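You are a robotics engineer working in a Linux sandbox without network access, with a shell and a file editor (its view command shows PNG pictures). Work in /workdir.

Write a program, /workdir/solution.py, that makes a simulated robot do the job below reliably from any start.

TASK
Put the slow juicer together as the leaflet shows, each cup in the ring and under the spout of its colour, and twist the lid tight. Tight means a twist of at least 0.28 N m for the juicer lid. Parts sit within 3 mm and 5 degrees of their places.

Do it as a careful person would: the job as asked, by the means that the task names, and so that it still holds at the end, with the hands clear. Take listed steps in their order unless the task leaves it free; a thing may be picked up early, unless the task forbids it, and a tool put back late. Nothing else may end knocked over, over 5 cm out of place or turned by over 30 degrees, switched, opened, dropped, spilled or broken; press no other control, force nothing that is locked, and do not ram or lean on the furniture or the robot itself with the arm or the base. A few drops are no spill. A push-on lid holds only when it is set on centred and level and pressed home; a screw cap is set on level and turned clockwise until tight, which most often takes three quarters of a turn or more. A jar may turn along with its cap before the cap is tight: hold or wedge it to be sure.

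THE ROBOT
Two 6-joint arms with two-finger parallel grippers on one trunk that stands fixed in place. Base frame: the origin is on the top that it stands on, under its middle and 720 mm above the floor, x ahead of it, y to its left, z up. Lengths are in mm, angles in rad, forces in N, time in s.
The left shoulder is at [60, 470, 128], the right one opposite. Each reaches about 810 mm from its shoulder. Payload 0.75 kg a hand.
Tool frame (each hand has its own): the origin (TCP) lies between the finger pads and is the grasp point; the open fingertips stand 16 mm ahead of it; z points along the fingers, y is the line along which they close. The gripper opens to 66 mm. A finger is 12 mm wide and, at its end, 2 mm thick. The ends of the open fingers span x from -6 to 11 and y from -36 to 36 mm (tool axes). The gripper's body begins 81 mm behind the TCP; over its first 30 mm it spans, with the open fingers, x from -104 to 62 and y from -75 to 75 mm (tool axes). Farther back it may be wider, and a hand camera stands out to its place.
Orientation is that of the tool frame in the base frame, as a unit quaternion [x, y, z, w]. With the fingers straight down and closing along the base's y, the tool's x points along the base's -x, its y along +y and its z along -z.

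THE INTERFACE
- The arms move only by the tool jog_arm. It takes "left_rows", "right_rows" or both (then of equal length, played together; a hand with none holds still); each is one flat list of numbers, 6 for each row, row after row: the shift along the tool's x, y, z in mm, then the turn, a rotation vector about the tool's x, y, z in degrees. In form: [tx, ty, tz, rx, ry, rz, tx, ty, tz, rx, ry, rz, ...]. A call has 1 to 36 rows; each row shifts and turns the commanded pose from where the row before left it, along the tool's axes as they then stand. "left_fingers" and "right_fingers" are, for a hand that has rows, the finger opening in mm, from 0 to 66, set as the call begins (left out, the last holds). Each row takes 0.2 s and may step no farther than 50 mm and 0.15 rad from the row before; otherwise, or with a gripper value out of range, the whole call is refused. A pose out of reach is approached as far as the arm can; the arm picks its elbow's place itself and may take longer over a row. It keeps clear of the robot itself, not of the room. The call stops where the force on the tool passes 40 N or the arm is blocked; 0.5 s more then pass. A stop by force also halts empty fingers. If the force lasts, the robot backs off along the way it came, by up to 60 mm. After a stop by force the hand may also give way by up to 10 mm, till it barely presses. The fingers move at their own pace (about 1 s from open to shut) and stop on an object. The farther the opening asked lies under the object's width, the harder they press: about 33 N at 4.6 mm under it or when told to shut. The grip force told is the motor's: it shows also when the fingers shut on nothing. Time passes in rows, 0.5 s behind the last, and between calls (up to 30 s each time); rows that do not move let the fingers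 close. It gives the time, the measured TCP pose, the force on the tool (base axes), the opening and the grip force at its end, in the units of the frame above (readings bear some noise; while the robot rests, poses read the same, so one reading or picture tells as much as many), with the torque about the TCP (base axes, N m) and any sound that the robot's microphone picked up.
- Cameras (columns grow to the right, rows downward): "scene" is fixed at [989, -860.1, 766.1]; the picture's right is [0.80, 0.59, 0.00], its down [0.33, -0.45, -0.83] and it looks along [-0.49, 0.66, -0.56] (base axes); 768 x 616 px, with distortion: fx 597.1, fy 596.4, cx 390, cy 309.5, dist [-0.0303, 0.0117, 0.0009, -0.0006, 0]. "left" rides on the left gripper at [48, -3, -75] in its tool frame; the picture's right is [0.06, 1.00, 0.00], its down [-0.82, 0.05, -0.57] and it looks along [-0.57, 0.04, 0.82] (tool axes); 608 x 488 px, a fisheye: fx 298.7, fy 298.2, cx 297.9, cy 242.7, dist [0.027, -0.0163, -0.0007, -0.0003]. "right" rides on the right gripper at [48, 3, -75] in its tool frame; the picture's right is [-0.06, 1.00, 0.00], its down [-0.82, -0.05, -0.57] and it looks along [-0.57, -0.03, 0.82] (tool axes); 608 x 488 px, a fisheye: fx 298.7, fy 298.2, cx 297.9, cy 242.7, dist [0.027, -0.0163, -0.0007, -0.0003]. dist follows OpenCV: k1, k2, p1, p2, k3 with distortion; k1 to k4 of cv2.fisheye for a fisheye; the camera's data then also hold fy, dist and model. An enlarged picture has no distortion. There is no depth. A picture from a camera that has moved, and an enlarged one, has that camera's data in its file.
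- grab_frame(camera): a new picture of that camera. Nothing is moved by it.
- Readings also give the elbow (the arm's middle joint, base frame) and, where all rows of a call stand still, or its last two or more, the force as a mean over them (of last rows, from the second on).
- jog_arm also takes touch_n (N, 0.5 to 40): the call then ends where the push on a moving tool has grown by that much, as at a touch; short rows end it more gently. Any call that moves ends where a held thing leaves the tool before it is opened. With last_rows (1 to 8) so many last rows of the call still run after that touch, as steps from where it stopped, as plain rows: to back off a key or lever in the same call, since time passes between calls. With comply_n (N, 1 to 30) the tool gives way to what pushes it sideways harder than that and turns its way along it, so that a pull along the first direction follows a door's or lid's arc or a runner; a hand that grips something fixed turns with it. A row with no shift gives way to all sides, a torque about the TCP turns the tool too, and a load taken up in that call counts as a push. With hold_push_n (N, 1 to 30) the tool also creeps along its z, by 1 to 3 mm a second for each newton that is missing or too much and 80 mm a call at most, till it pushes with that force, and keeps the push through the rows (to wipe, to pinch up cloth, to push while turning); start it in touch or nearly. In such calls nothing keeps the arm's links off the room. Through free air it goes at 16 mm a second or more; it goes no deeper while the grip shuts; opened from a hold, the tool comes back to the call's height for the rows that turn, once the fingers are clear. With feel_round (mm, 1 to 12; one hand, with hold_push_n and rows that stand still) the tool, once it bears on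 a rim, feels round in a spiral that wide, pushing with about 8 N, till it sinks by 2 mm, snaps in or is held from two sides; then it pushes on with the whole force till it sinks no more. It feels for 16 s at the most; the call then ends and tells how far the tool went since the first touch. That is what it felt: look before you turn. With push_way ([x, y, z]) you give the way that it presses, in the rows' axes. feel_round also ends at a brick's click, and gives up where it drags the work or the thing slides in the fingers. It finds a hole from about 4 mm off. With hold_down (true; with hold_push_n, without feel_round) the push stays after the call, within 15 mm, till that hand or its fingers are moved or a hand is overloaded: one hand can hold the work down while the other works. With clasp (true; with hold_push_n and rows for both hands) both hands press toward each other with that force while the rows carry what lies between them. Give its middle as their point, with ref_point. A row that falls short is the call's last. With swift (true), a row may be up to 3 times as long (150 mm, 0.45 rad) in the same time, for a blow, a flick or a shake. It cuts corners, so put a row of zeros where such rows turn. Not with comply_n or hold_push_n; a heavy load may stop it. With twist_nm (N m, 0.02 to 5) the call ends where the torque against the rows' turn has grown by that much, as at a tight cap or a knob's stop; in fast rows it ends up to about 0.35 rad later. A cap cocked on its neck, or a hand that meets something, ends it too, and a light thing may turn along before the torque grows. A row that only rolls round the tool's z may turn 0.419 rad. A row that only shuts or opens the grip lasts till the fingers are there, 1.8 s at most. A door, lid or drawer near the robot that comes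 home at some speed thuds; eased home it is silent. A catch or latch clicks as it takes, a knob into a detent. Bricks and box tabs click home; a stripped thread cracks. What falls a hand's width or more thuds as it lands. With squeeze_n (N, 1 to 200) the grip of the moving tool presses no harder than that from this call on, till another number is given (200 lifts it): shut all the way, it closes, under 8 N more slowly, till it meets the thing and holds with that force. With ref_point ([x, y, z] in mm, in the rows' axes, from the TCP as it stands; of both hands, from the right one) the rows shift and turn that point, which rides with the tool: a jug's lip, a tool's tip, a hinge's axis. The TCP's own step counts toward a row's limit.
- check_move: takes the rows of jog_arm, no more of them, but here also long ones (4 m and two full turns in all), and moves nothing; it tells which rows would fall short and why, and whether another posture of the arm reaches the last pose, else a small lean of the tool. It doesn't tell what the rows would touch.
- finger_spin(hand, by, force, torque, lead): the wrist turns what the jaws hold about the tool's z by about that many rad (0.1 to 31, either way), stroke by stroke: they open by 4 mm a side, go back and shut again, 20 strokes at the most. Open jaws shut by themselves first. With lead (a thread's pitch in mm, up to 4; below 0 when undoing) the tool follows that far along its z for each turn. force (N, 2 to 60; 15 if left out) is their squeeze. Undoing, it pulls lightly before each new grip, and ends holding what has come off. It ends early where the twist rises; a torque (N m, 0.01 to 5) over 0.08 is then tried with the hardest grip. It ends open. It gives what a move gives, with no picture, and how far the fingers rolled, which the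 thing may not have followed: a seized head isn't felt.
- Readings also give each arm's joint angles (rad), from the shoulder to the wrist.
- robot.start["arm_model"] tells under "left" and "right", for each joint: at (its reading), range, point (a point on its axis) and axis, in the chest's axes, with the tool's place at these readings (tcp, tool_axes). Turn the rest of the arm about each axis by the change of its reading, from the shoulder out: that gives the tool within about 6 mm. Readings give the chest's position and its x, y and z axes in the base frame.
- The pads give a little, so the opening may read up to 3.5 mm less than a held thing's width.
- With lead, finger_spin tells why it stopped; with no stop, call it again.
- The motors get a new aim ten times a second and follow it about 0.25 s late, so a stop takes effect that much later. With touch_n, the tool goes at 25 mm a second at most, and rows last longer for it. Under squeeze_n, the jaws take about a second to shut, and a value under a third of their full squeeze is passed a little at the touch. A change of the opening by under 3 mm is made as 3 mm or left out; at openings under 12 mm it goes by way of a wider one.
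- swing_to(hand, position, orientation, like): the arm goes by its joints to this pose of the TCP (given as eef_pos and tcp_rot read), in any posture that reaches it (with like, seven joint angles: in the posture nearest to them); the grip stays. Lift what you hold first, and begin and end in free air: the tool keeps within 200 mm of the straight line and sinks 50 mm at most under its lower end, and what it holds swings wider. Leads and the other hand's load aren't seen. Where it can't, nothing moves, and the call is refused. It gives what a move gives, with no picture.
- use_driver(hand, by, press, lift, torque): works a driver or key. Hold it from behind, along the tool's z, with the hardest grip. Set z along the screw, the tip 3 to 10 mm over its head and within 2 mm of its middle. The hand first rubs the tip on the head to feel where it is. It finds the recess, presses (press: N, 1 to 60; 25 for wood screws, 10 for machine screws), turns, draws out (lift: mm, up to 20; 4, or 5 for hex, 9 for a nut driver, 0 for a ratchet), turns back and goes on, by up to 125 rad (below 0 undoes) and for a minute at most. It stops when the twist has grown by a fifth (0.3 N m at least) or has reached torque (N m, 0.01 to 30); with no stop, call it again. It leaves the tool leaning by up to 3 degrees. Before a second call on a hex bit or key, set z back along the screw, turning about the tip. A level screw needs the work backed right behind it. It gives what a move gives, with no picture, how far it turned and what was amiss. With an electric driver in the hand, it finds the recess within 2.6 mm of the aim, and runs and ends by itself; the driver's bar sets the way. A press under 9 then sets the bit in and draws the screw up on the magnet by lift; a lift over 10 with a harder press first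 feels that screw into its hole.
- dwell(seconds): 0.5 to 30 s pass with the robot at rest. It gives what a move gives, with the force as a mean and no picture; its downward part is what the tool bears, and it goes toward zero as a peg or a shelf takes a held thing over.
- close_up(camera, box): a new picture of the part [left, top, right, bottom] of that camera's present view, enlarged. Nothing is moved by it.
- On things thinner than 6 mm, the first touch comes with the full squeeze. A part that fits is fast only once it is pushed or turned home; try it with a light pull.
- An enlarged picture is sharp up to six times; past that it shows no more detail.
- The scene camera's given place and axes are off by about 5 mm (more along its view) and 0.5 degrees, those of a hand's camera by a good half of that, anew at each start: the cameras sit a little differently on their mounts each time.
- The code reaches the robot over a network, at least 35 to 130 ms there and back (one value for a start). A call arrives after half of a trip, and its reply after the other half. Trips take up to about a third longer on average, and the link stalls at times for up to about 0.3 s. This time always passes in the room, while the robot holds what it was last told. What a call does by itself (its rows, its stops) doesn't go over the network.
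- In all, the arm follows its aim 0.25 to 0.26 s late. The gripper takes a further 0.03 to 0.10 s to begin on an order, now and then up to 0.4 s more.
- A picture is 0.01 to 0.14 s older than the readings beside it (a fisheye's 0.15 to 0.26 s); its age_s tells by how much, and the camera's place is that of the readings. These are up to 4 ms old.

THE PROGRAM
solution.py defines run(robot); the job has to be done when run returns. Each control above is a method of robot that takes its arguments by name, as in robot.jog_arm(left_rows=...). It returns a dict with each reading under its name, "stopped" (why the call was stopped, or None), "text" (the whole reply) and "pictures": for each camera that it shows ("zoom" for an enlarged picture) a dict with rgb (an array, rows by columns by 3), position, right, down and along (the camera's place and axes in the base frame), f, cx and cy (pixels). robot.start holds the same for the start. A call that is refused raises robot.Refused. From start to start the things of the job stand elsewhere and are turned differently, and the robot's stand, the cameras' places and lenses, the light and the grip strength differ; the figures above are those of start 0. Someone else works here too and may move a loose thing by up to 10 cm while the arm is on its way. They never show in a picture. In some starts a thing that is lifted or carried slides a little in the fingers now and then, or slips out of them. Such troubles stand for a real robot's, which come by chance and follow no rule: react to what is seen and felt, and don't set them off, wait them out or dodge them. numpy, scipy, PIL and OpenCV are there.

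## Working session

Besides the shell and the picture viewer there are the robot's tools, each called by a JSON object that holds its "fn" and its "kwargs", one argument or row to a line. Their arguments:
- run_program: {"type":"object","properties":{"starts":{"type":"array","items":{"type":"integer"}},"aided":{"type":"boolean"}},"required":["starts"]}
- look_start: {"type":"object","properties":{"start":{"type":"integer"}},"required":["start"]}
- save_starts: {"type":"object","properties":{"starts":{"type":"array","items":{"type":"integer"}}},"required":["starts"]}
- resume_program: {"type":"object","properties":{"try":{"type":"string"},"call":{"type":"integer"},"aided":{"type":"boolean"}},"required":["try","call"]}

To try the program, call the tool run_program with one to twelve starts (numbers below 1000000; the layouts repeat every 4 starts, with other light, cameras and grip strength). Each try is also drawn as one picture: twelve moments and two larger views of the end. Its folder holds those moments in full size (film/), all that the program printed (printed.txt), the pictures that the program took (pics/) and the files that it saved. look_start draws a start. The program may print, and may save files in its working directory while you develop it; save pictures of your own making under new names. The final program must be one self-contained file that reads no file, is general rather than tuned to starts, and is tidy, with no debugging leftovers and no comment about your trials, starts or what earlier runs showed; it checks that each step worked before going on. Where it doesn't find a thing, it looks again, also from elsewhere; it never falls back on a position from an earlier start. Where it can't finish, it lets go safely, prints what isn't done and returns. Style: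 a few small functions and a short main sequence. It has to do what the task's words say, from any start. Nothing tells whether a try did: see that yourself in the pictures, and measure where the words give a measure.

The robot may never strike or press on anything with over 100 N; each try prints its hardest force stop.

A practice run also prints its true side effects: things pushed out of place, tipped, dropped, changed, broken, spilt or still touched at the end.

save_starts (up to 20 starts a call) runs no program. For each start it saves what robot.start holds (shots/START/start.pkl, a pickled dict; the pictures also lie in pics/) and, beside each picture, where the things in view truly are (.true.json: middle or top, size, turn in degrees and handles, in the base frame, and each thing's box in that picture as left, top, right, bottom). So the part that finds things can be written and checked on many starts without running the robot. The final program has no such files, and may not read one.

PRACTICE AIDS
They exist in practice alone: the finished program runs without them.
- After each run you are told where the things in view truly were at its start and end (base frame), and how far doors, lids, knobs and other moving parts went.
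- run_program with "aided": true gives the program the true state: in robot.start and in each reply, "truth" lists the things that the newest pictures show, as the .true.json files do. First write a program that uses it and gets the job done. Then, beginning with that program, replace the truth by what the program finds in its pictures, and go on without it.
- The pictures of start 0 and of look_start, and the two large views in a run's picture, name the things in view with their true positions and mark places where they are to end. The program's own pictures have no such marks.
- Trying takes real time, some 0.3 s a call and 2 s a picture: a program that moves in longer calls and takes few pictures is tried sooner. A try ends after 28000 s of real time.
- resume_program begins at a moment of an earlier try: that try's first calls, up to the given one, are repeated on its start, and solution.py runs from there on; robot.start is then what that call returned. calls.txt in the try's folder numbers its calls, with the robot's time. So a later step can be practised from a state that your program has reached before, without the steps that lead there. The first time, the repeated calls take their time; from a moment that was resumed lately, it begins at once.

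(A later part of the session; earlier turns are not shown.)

View /workdir/runs/005_start2/film.png

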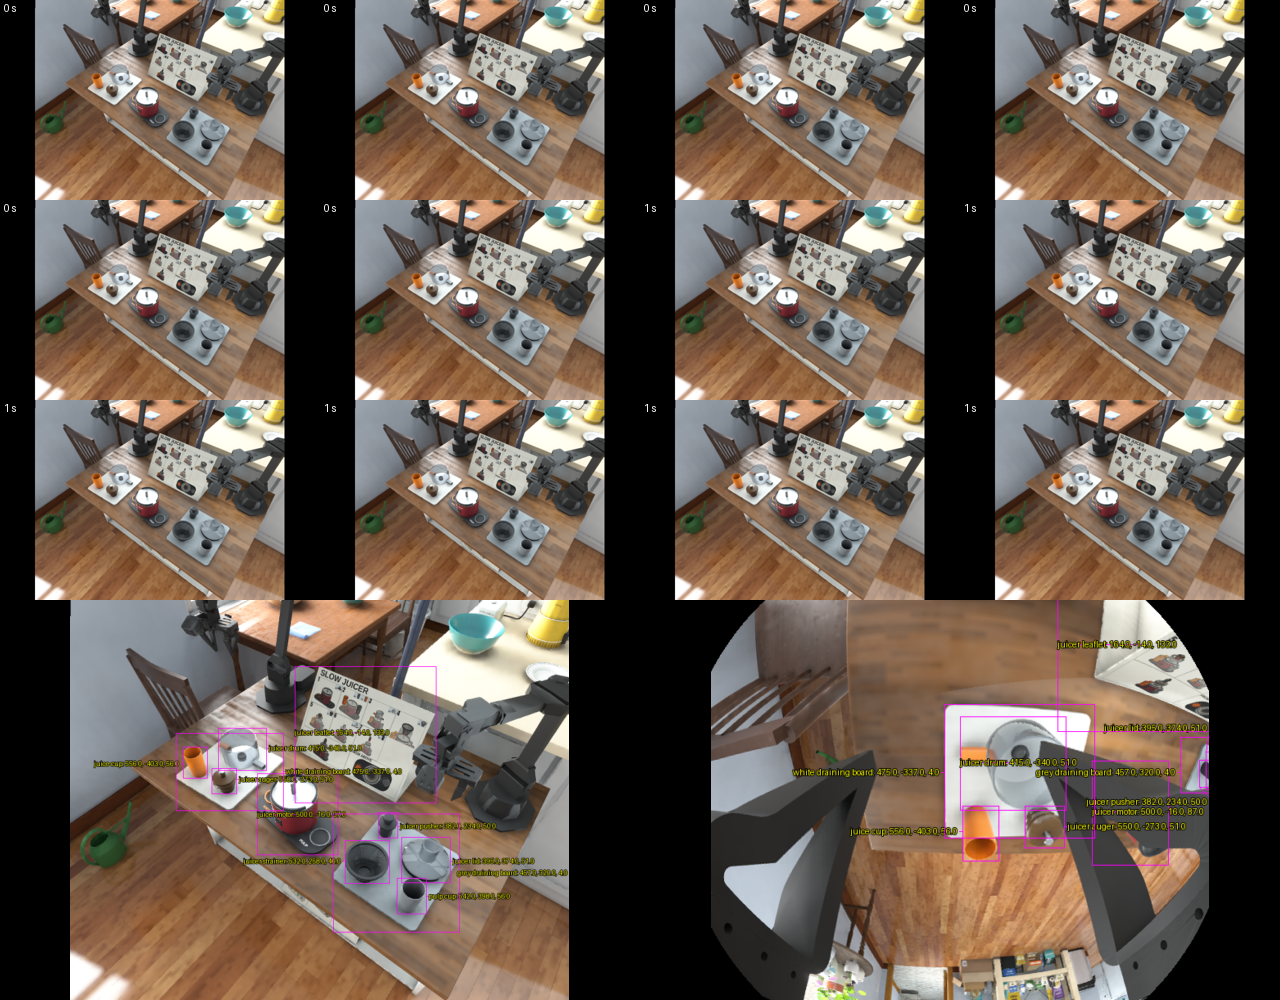

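View /workdir/runs/005_start2/pics/001_zoom.png

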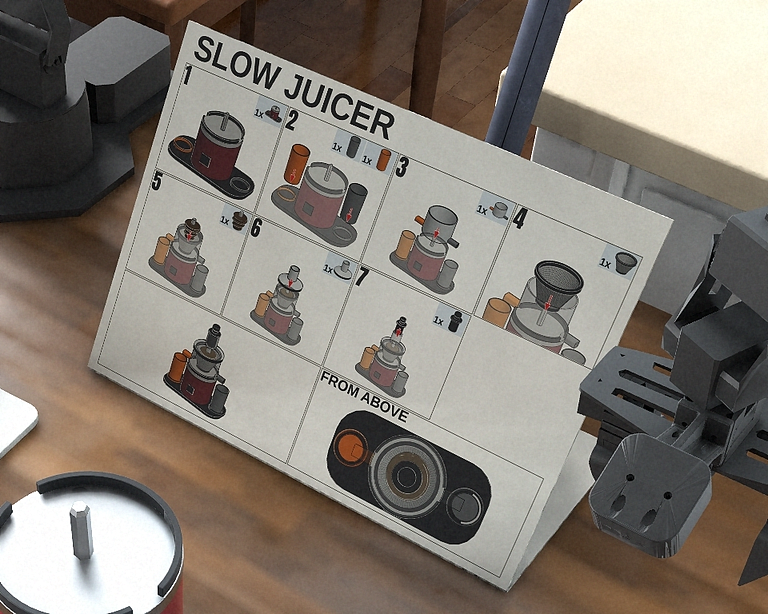

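View /workdir/runs/005_start2/pics/002_zoom.png

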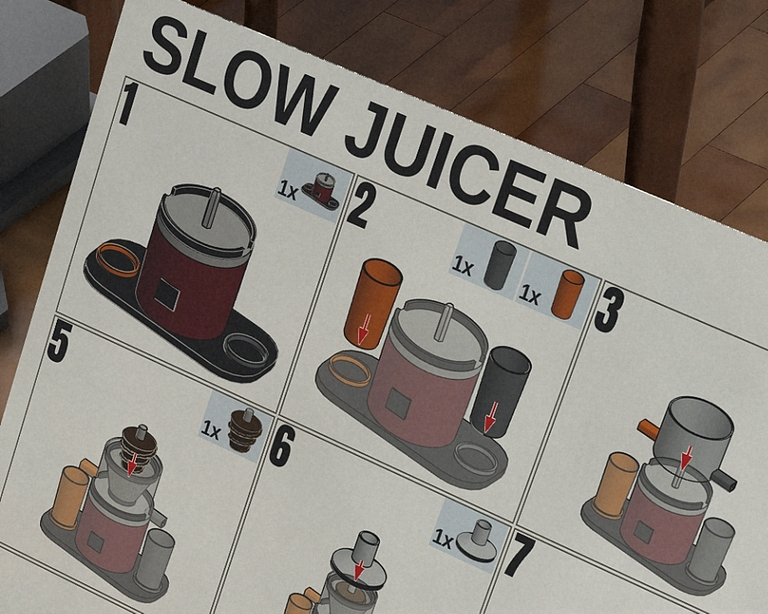

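View /workdir/runs/005_start2/pics/003_zoom.png

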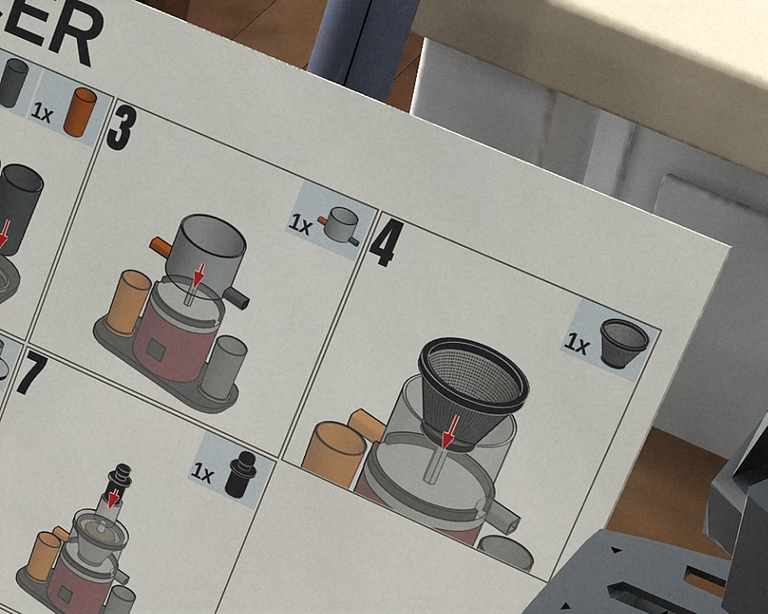

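View /workdir/runs/005_start2/pics/004_zoom.png

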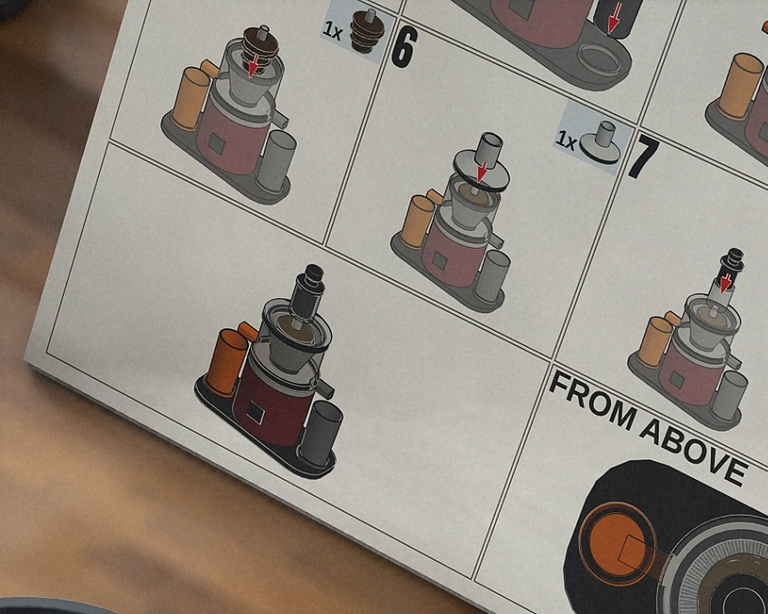

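View /workdir/runs/005_start2/pics/005_zoom.png

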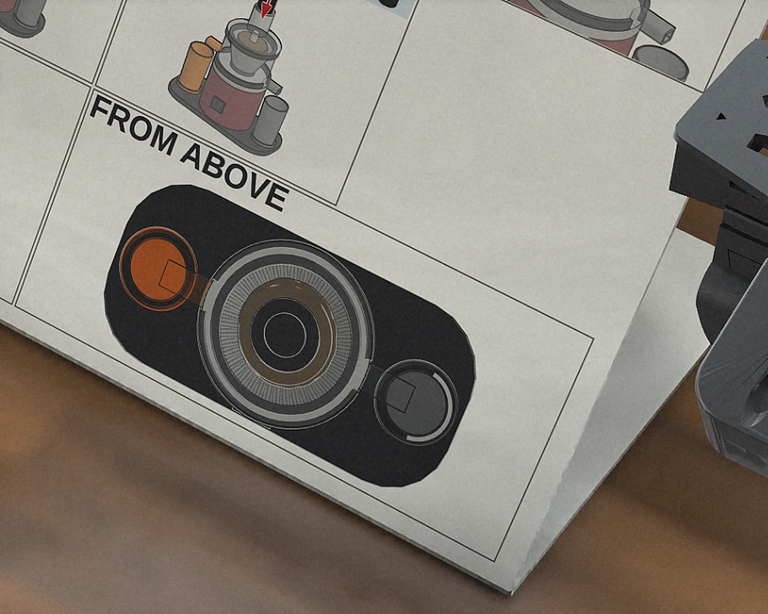

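View /workdir/runs/005_start2/pics/006_zoom.png

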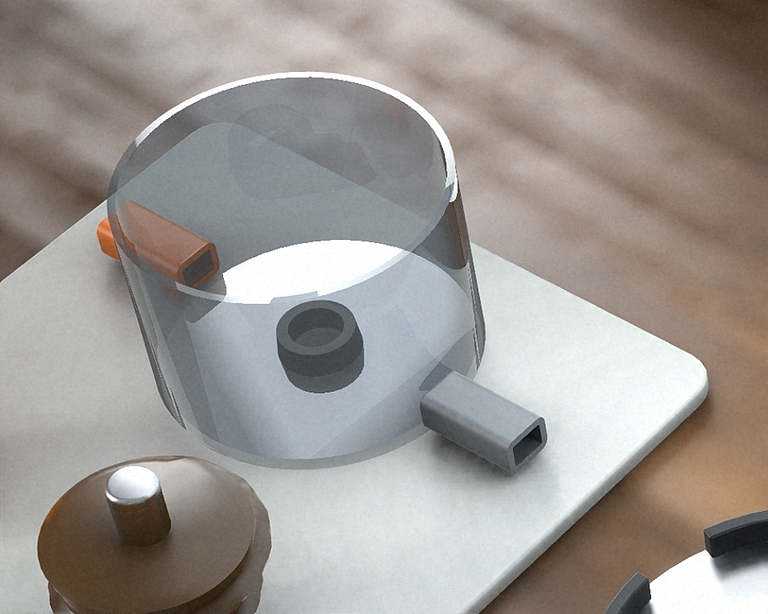

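View /workdir/runs/005_start2/pics/007_zoom.png

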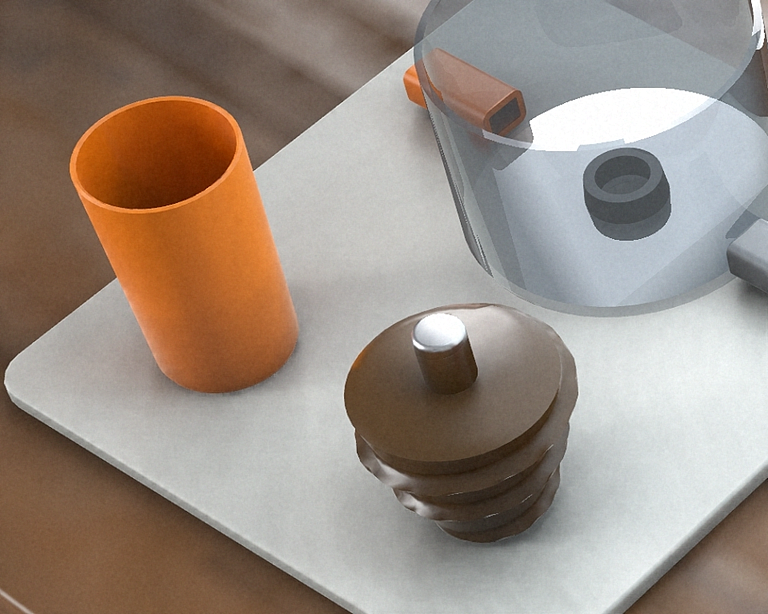

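View /workdir/runs/005_start2/pics/008_zoom.png

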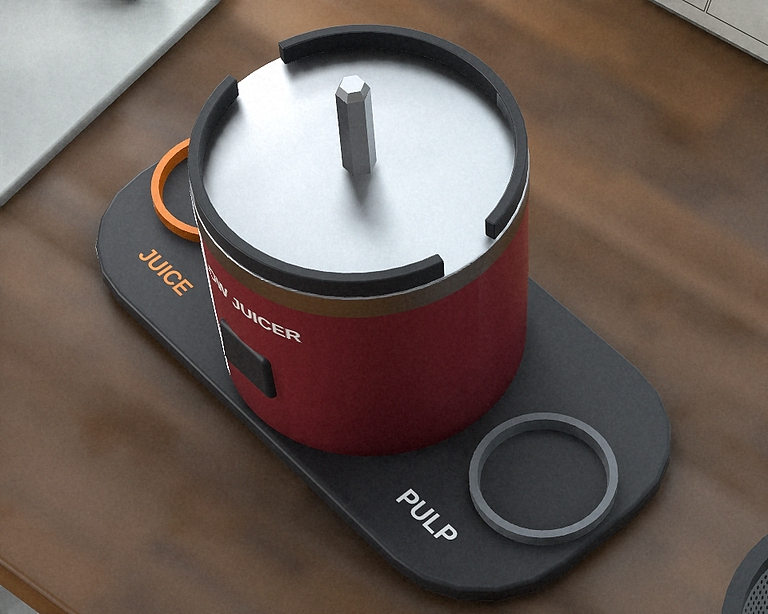

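View /workdir/runs/005_start2/pics/009_zoom.png

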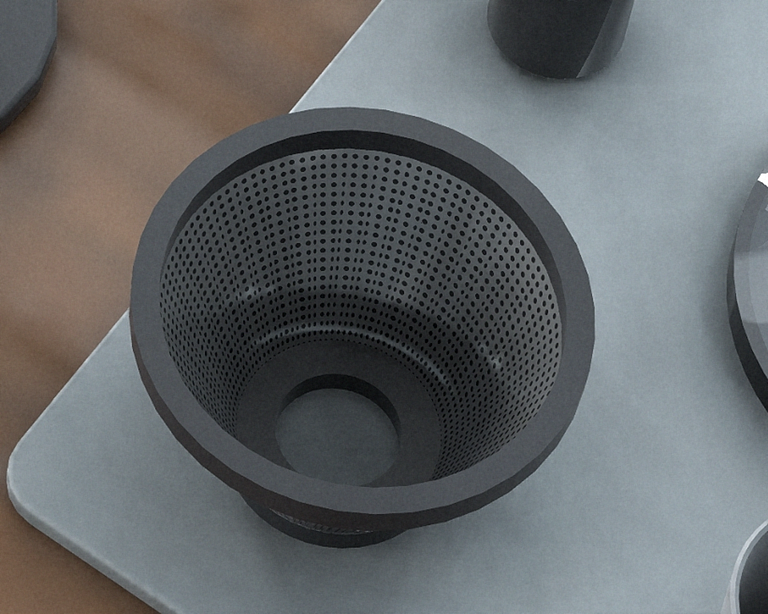

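View /workdir/runs/005_start2/pics/010_zoom.png

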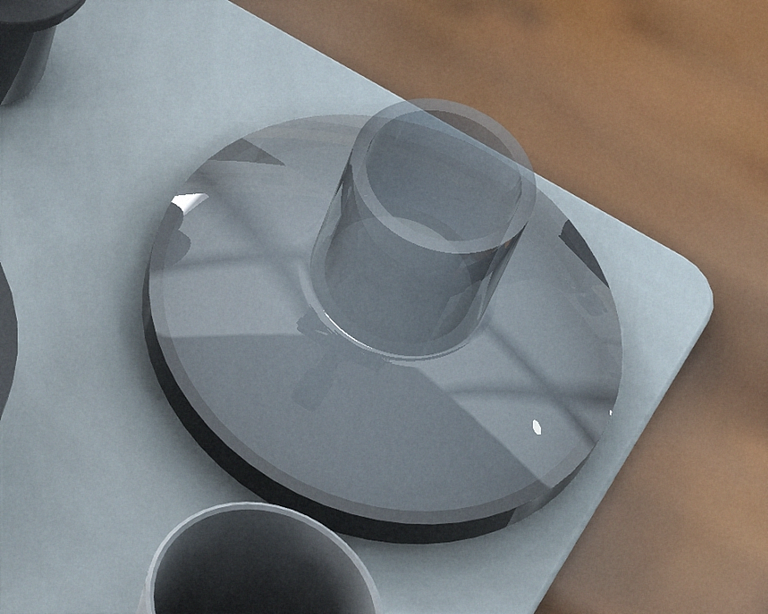

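View /workdir/runs/005_start2/pics/011_zoom.png

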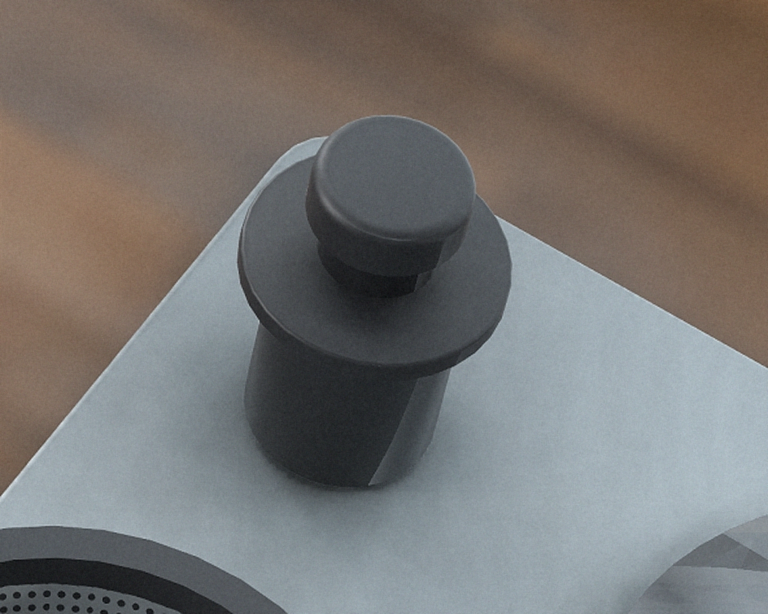

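```bash
cd /workdir; mkdir -p dev tmp; python3 - <<'E'
import cv2,numpy as np,json
ims=[cv2.resize(cv2.imread(f'shots/{s}/pics/000_scene.png'),(384,308),interpolation=cv2.INTER_AREA) for s in range(20)]
cv2.imwrite('tmp/a.png',np.vstack([np.hstack(ims[i*5:i*5+5]) for i in range(4)]))
for s in range(4):
    t=json.load(open(f'/workdir/shots/{s}/pics/000_scene.true.json'))
    print(sorted((x['name'],x['size']) for x in t['things']))
E
```

```text
[('grey draining board', [260.0, 280.0, 8.0]), ('juice cup', [58.0, 55.0, 95.0]), ('juicer auger', [80.0, 80.0, 85.0]), ('juicer drum', [206.0, 122.0, 85.0]), ('juicer leaflet', [420.0, 193.0, 265.0]), ('juicer lid', [133.0, 131.0, 85.0]), ('juicer motor', [286.0, 140.0, 173.0]), ('juicer pusher', [54.0, 54.0, 84.0]), ('juicer strainer', [116.0, 116.0, 75.0]), ('pulp cup', [58.0, 55.0, 95.0]), ('white draining board', [260.0, 280.0, 8.0])]
[('grey draining board', [260.0, 280.0, 8.0]), ('juice cup', [58.0, 55.0, 95.0]), ('juicer auger', [80.0, 80.0, 85.0]), ('juicer drum', [206.0, 122.0, 85.0]), ('juicer leaflet', [420.0, 193.0, 265.0]), ('juicer lid', [133.0, 131.0, 85.0]), ('juicer motor', [286.0, 140.0, 173.0]), ('juicer pusher', [54.0, 54.0, 84.0]), ('juicer strainer', [116.0, 116.0, 75.0]), ('pulp cup', [58.0, 55.0, 95.0]), ('white draining board', [260.0, 280.0, 8.0])]
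[('grey draining board', [260.0, 280.0, 8.0]), ('juice cup', [58.0, 55.0, 95.0]), ('juicer auger', [80.0, 80.0, 85.0]), ('juicer drum', [206.0, 122.0, 85.0]), ('juicer leaflet', [420.0, 193.0, 265.0]), ('juicer lid', [133.0, 131.0, 85.0]), ('juicer motor', [286.0, 140.0, 173.0]), ('juicer pusher', [54.0, 54.0, 84.0]), ('juicer strainer', [116.0, 116.0, 75.0]), ('pulp cup', [58.0, 55.0, 95.0]), ('white draining board', [260.0, 280.0, 8.0])]
[('grey draining board', [260.0, 280.0, 8.0]), ('juice cup', [58.0, 55.0, 95.0]), ('juicer auger', [80.0, 80.0, 85.0]), ('juicer drum', [206.0, 122.0, 85.0]), ('juicer leaflet', [420.0, 193.0, 265.0]), ('juicer lid', [133.0, 131.0, 85.0]), ('juicer motor', [286.0, 140.0, 173.0]), ('juicer pusher', [54.0, 54.0, 84.0]), ('juicer strainer', [116.0, 116.0, 75.0]), ('pulp cup', [58.0, 55.0, 95.0]), ('white draining board', [260.0, 280.0, 8.0])]
```

View /workdir/tmp/a.png

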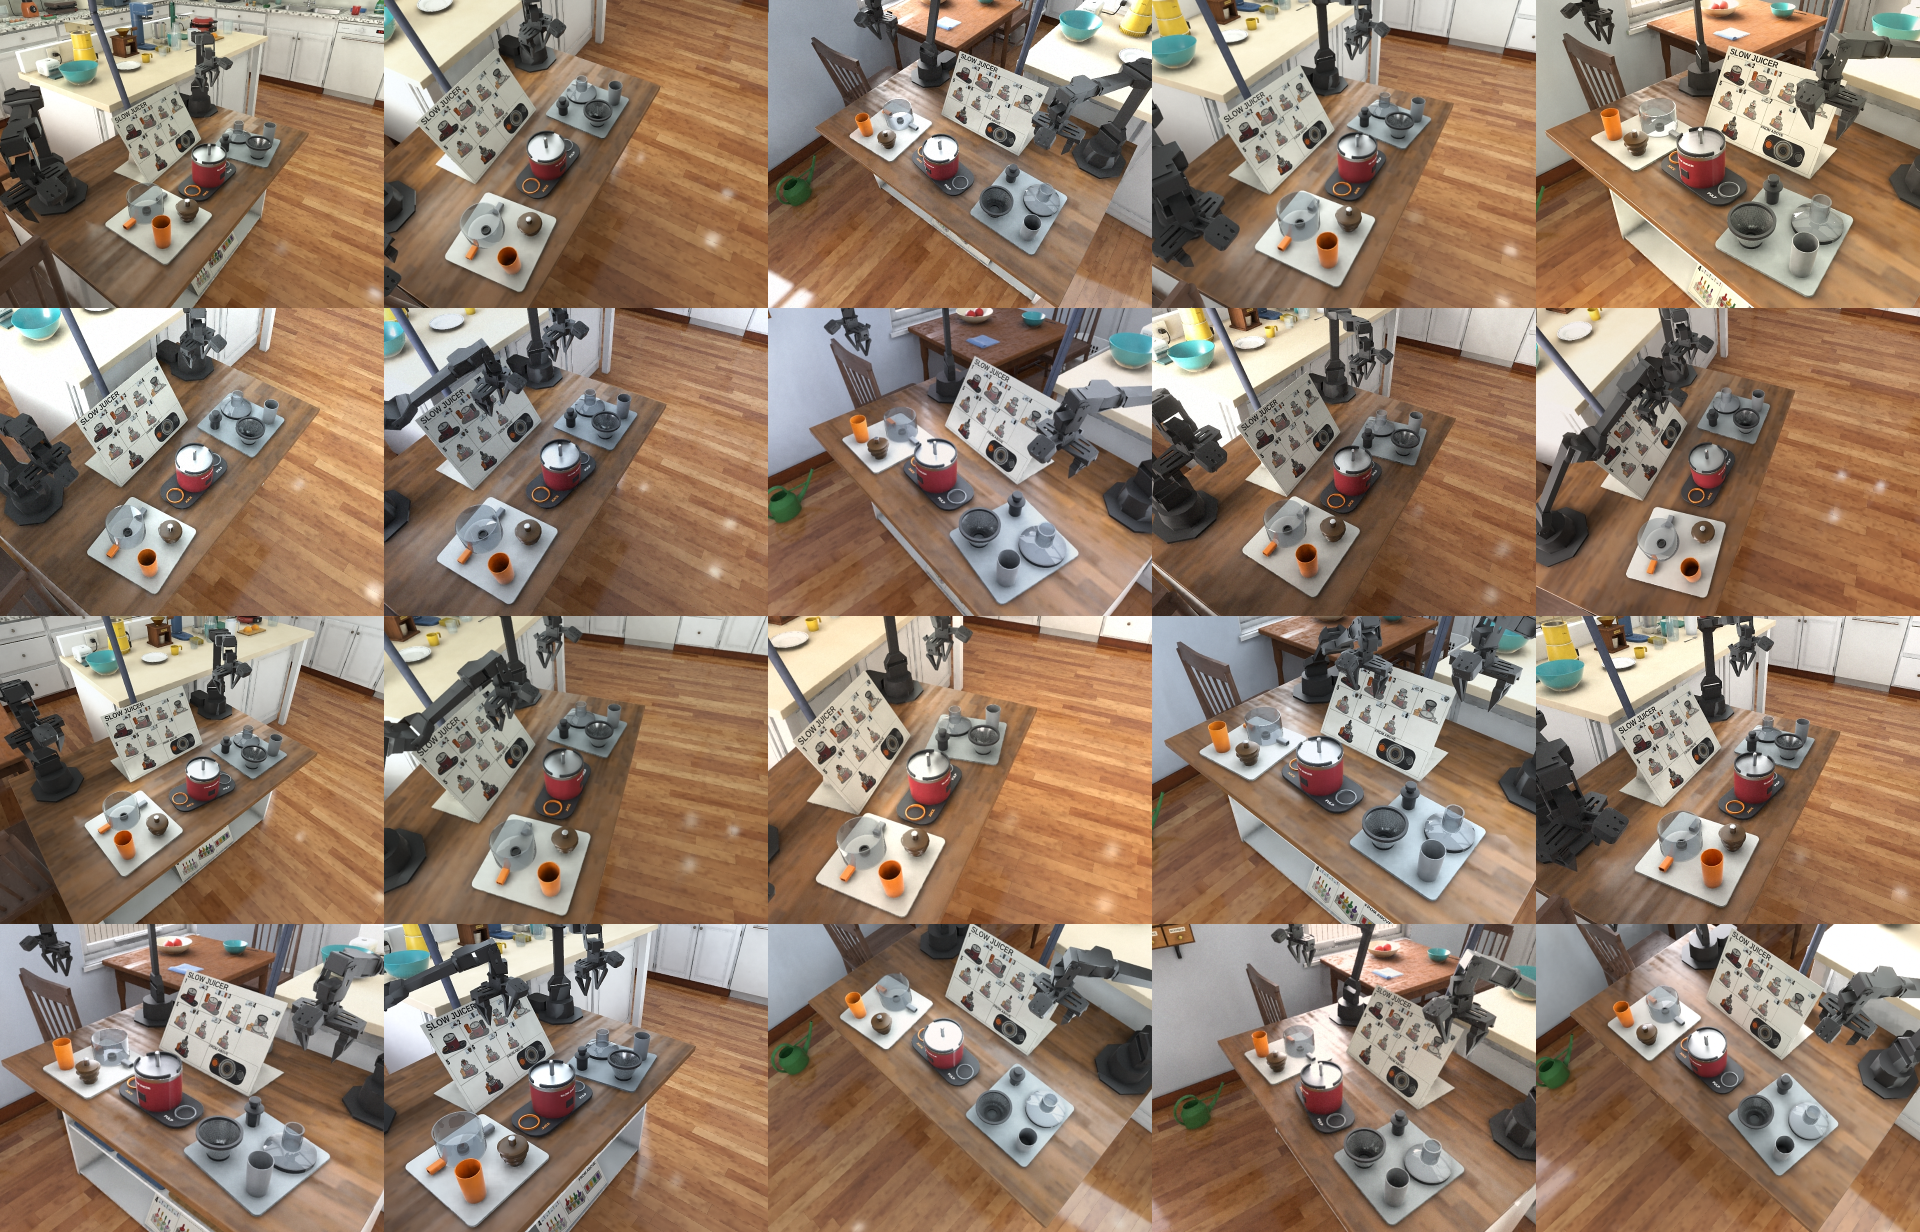

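```bash
cd /workdir; cat > solution.py <<'E'
import numpy as np, pickle, cv2
from scipy.spatial.transform import Rotation as Rot
def proj(p,P):
    d=np.array(P,float)-p['position']; x=d@p['right']/(d@p['along']); y=d@p['down']/(d@p['along'])
    k1,k2,p1,p2,k3=p['dist']; r=x*x+y*y; s=1+k1*r+k2*r*r
    return p['cx']+p['f']*(x*s+2*p1*x*y+p2*(r+2*x*x)), p['cy']+p['fy']*(y*s+p1*(r+2*y*y)+2*p2*x*y)
def run(robot):
    s=robot.start; p=s['pictures']['scene']
    out=[]
    print(s['truth'])
    for t in s['truth']:
        if 'board' in t['name'] or 'leaf' in t['name']: continue
        u,v=proj(p,t['centre'])
        d=np.linalg.norm(np.array(t['centre'])-p['position'])
        h=max(51.3,0.62*max(t['size'][0]*0.85,t['size'][2])*p['f']/d)
        w=h*1.25
        u=np.clip(u,w,768-w); v=np.clip(v,h,616-h)
        r=robot.close_up(camera='scene',box=[int(u-w),int(v-h),int(u+w),int(v+h)])
        out.append((t,r['pictures']['zoom']))
    pickle.dump(out,open('zooms.pkl','wb'))
E
```

```text
(no output)
```

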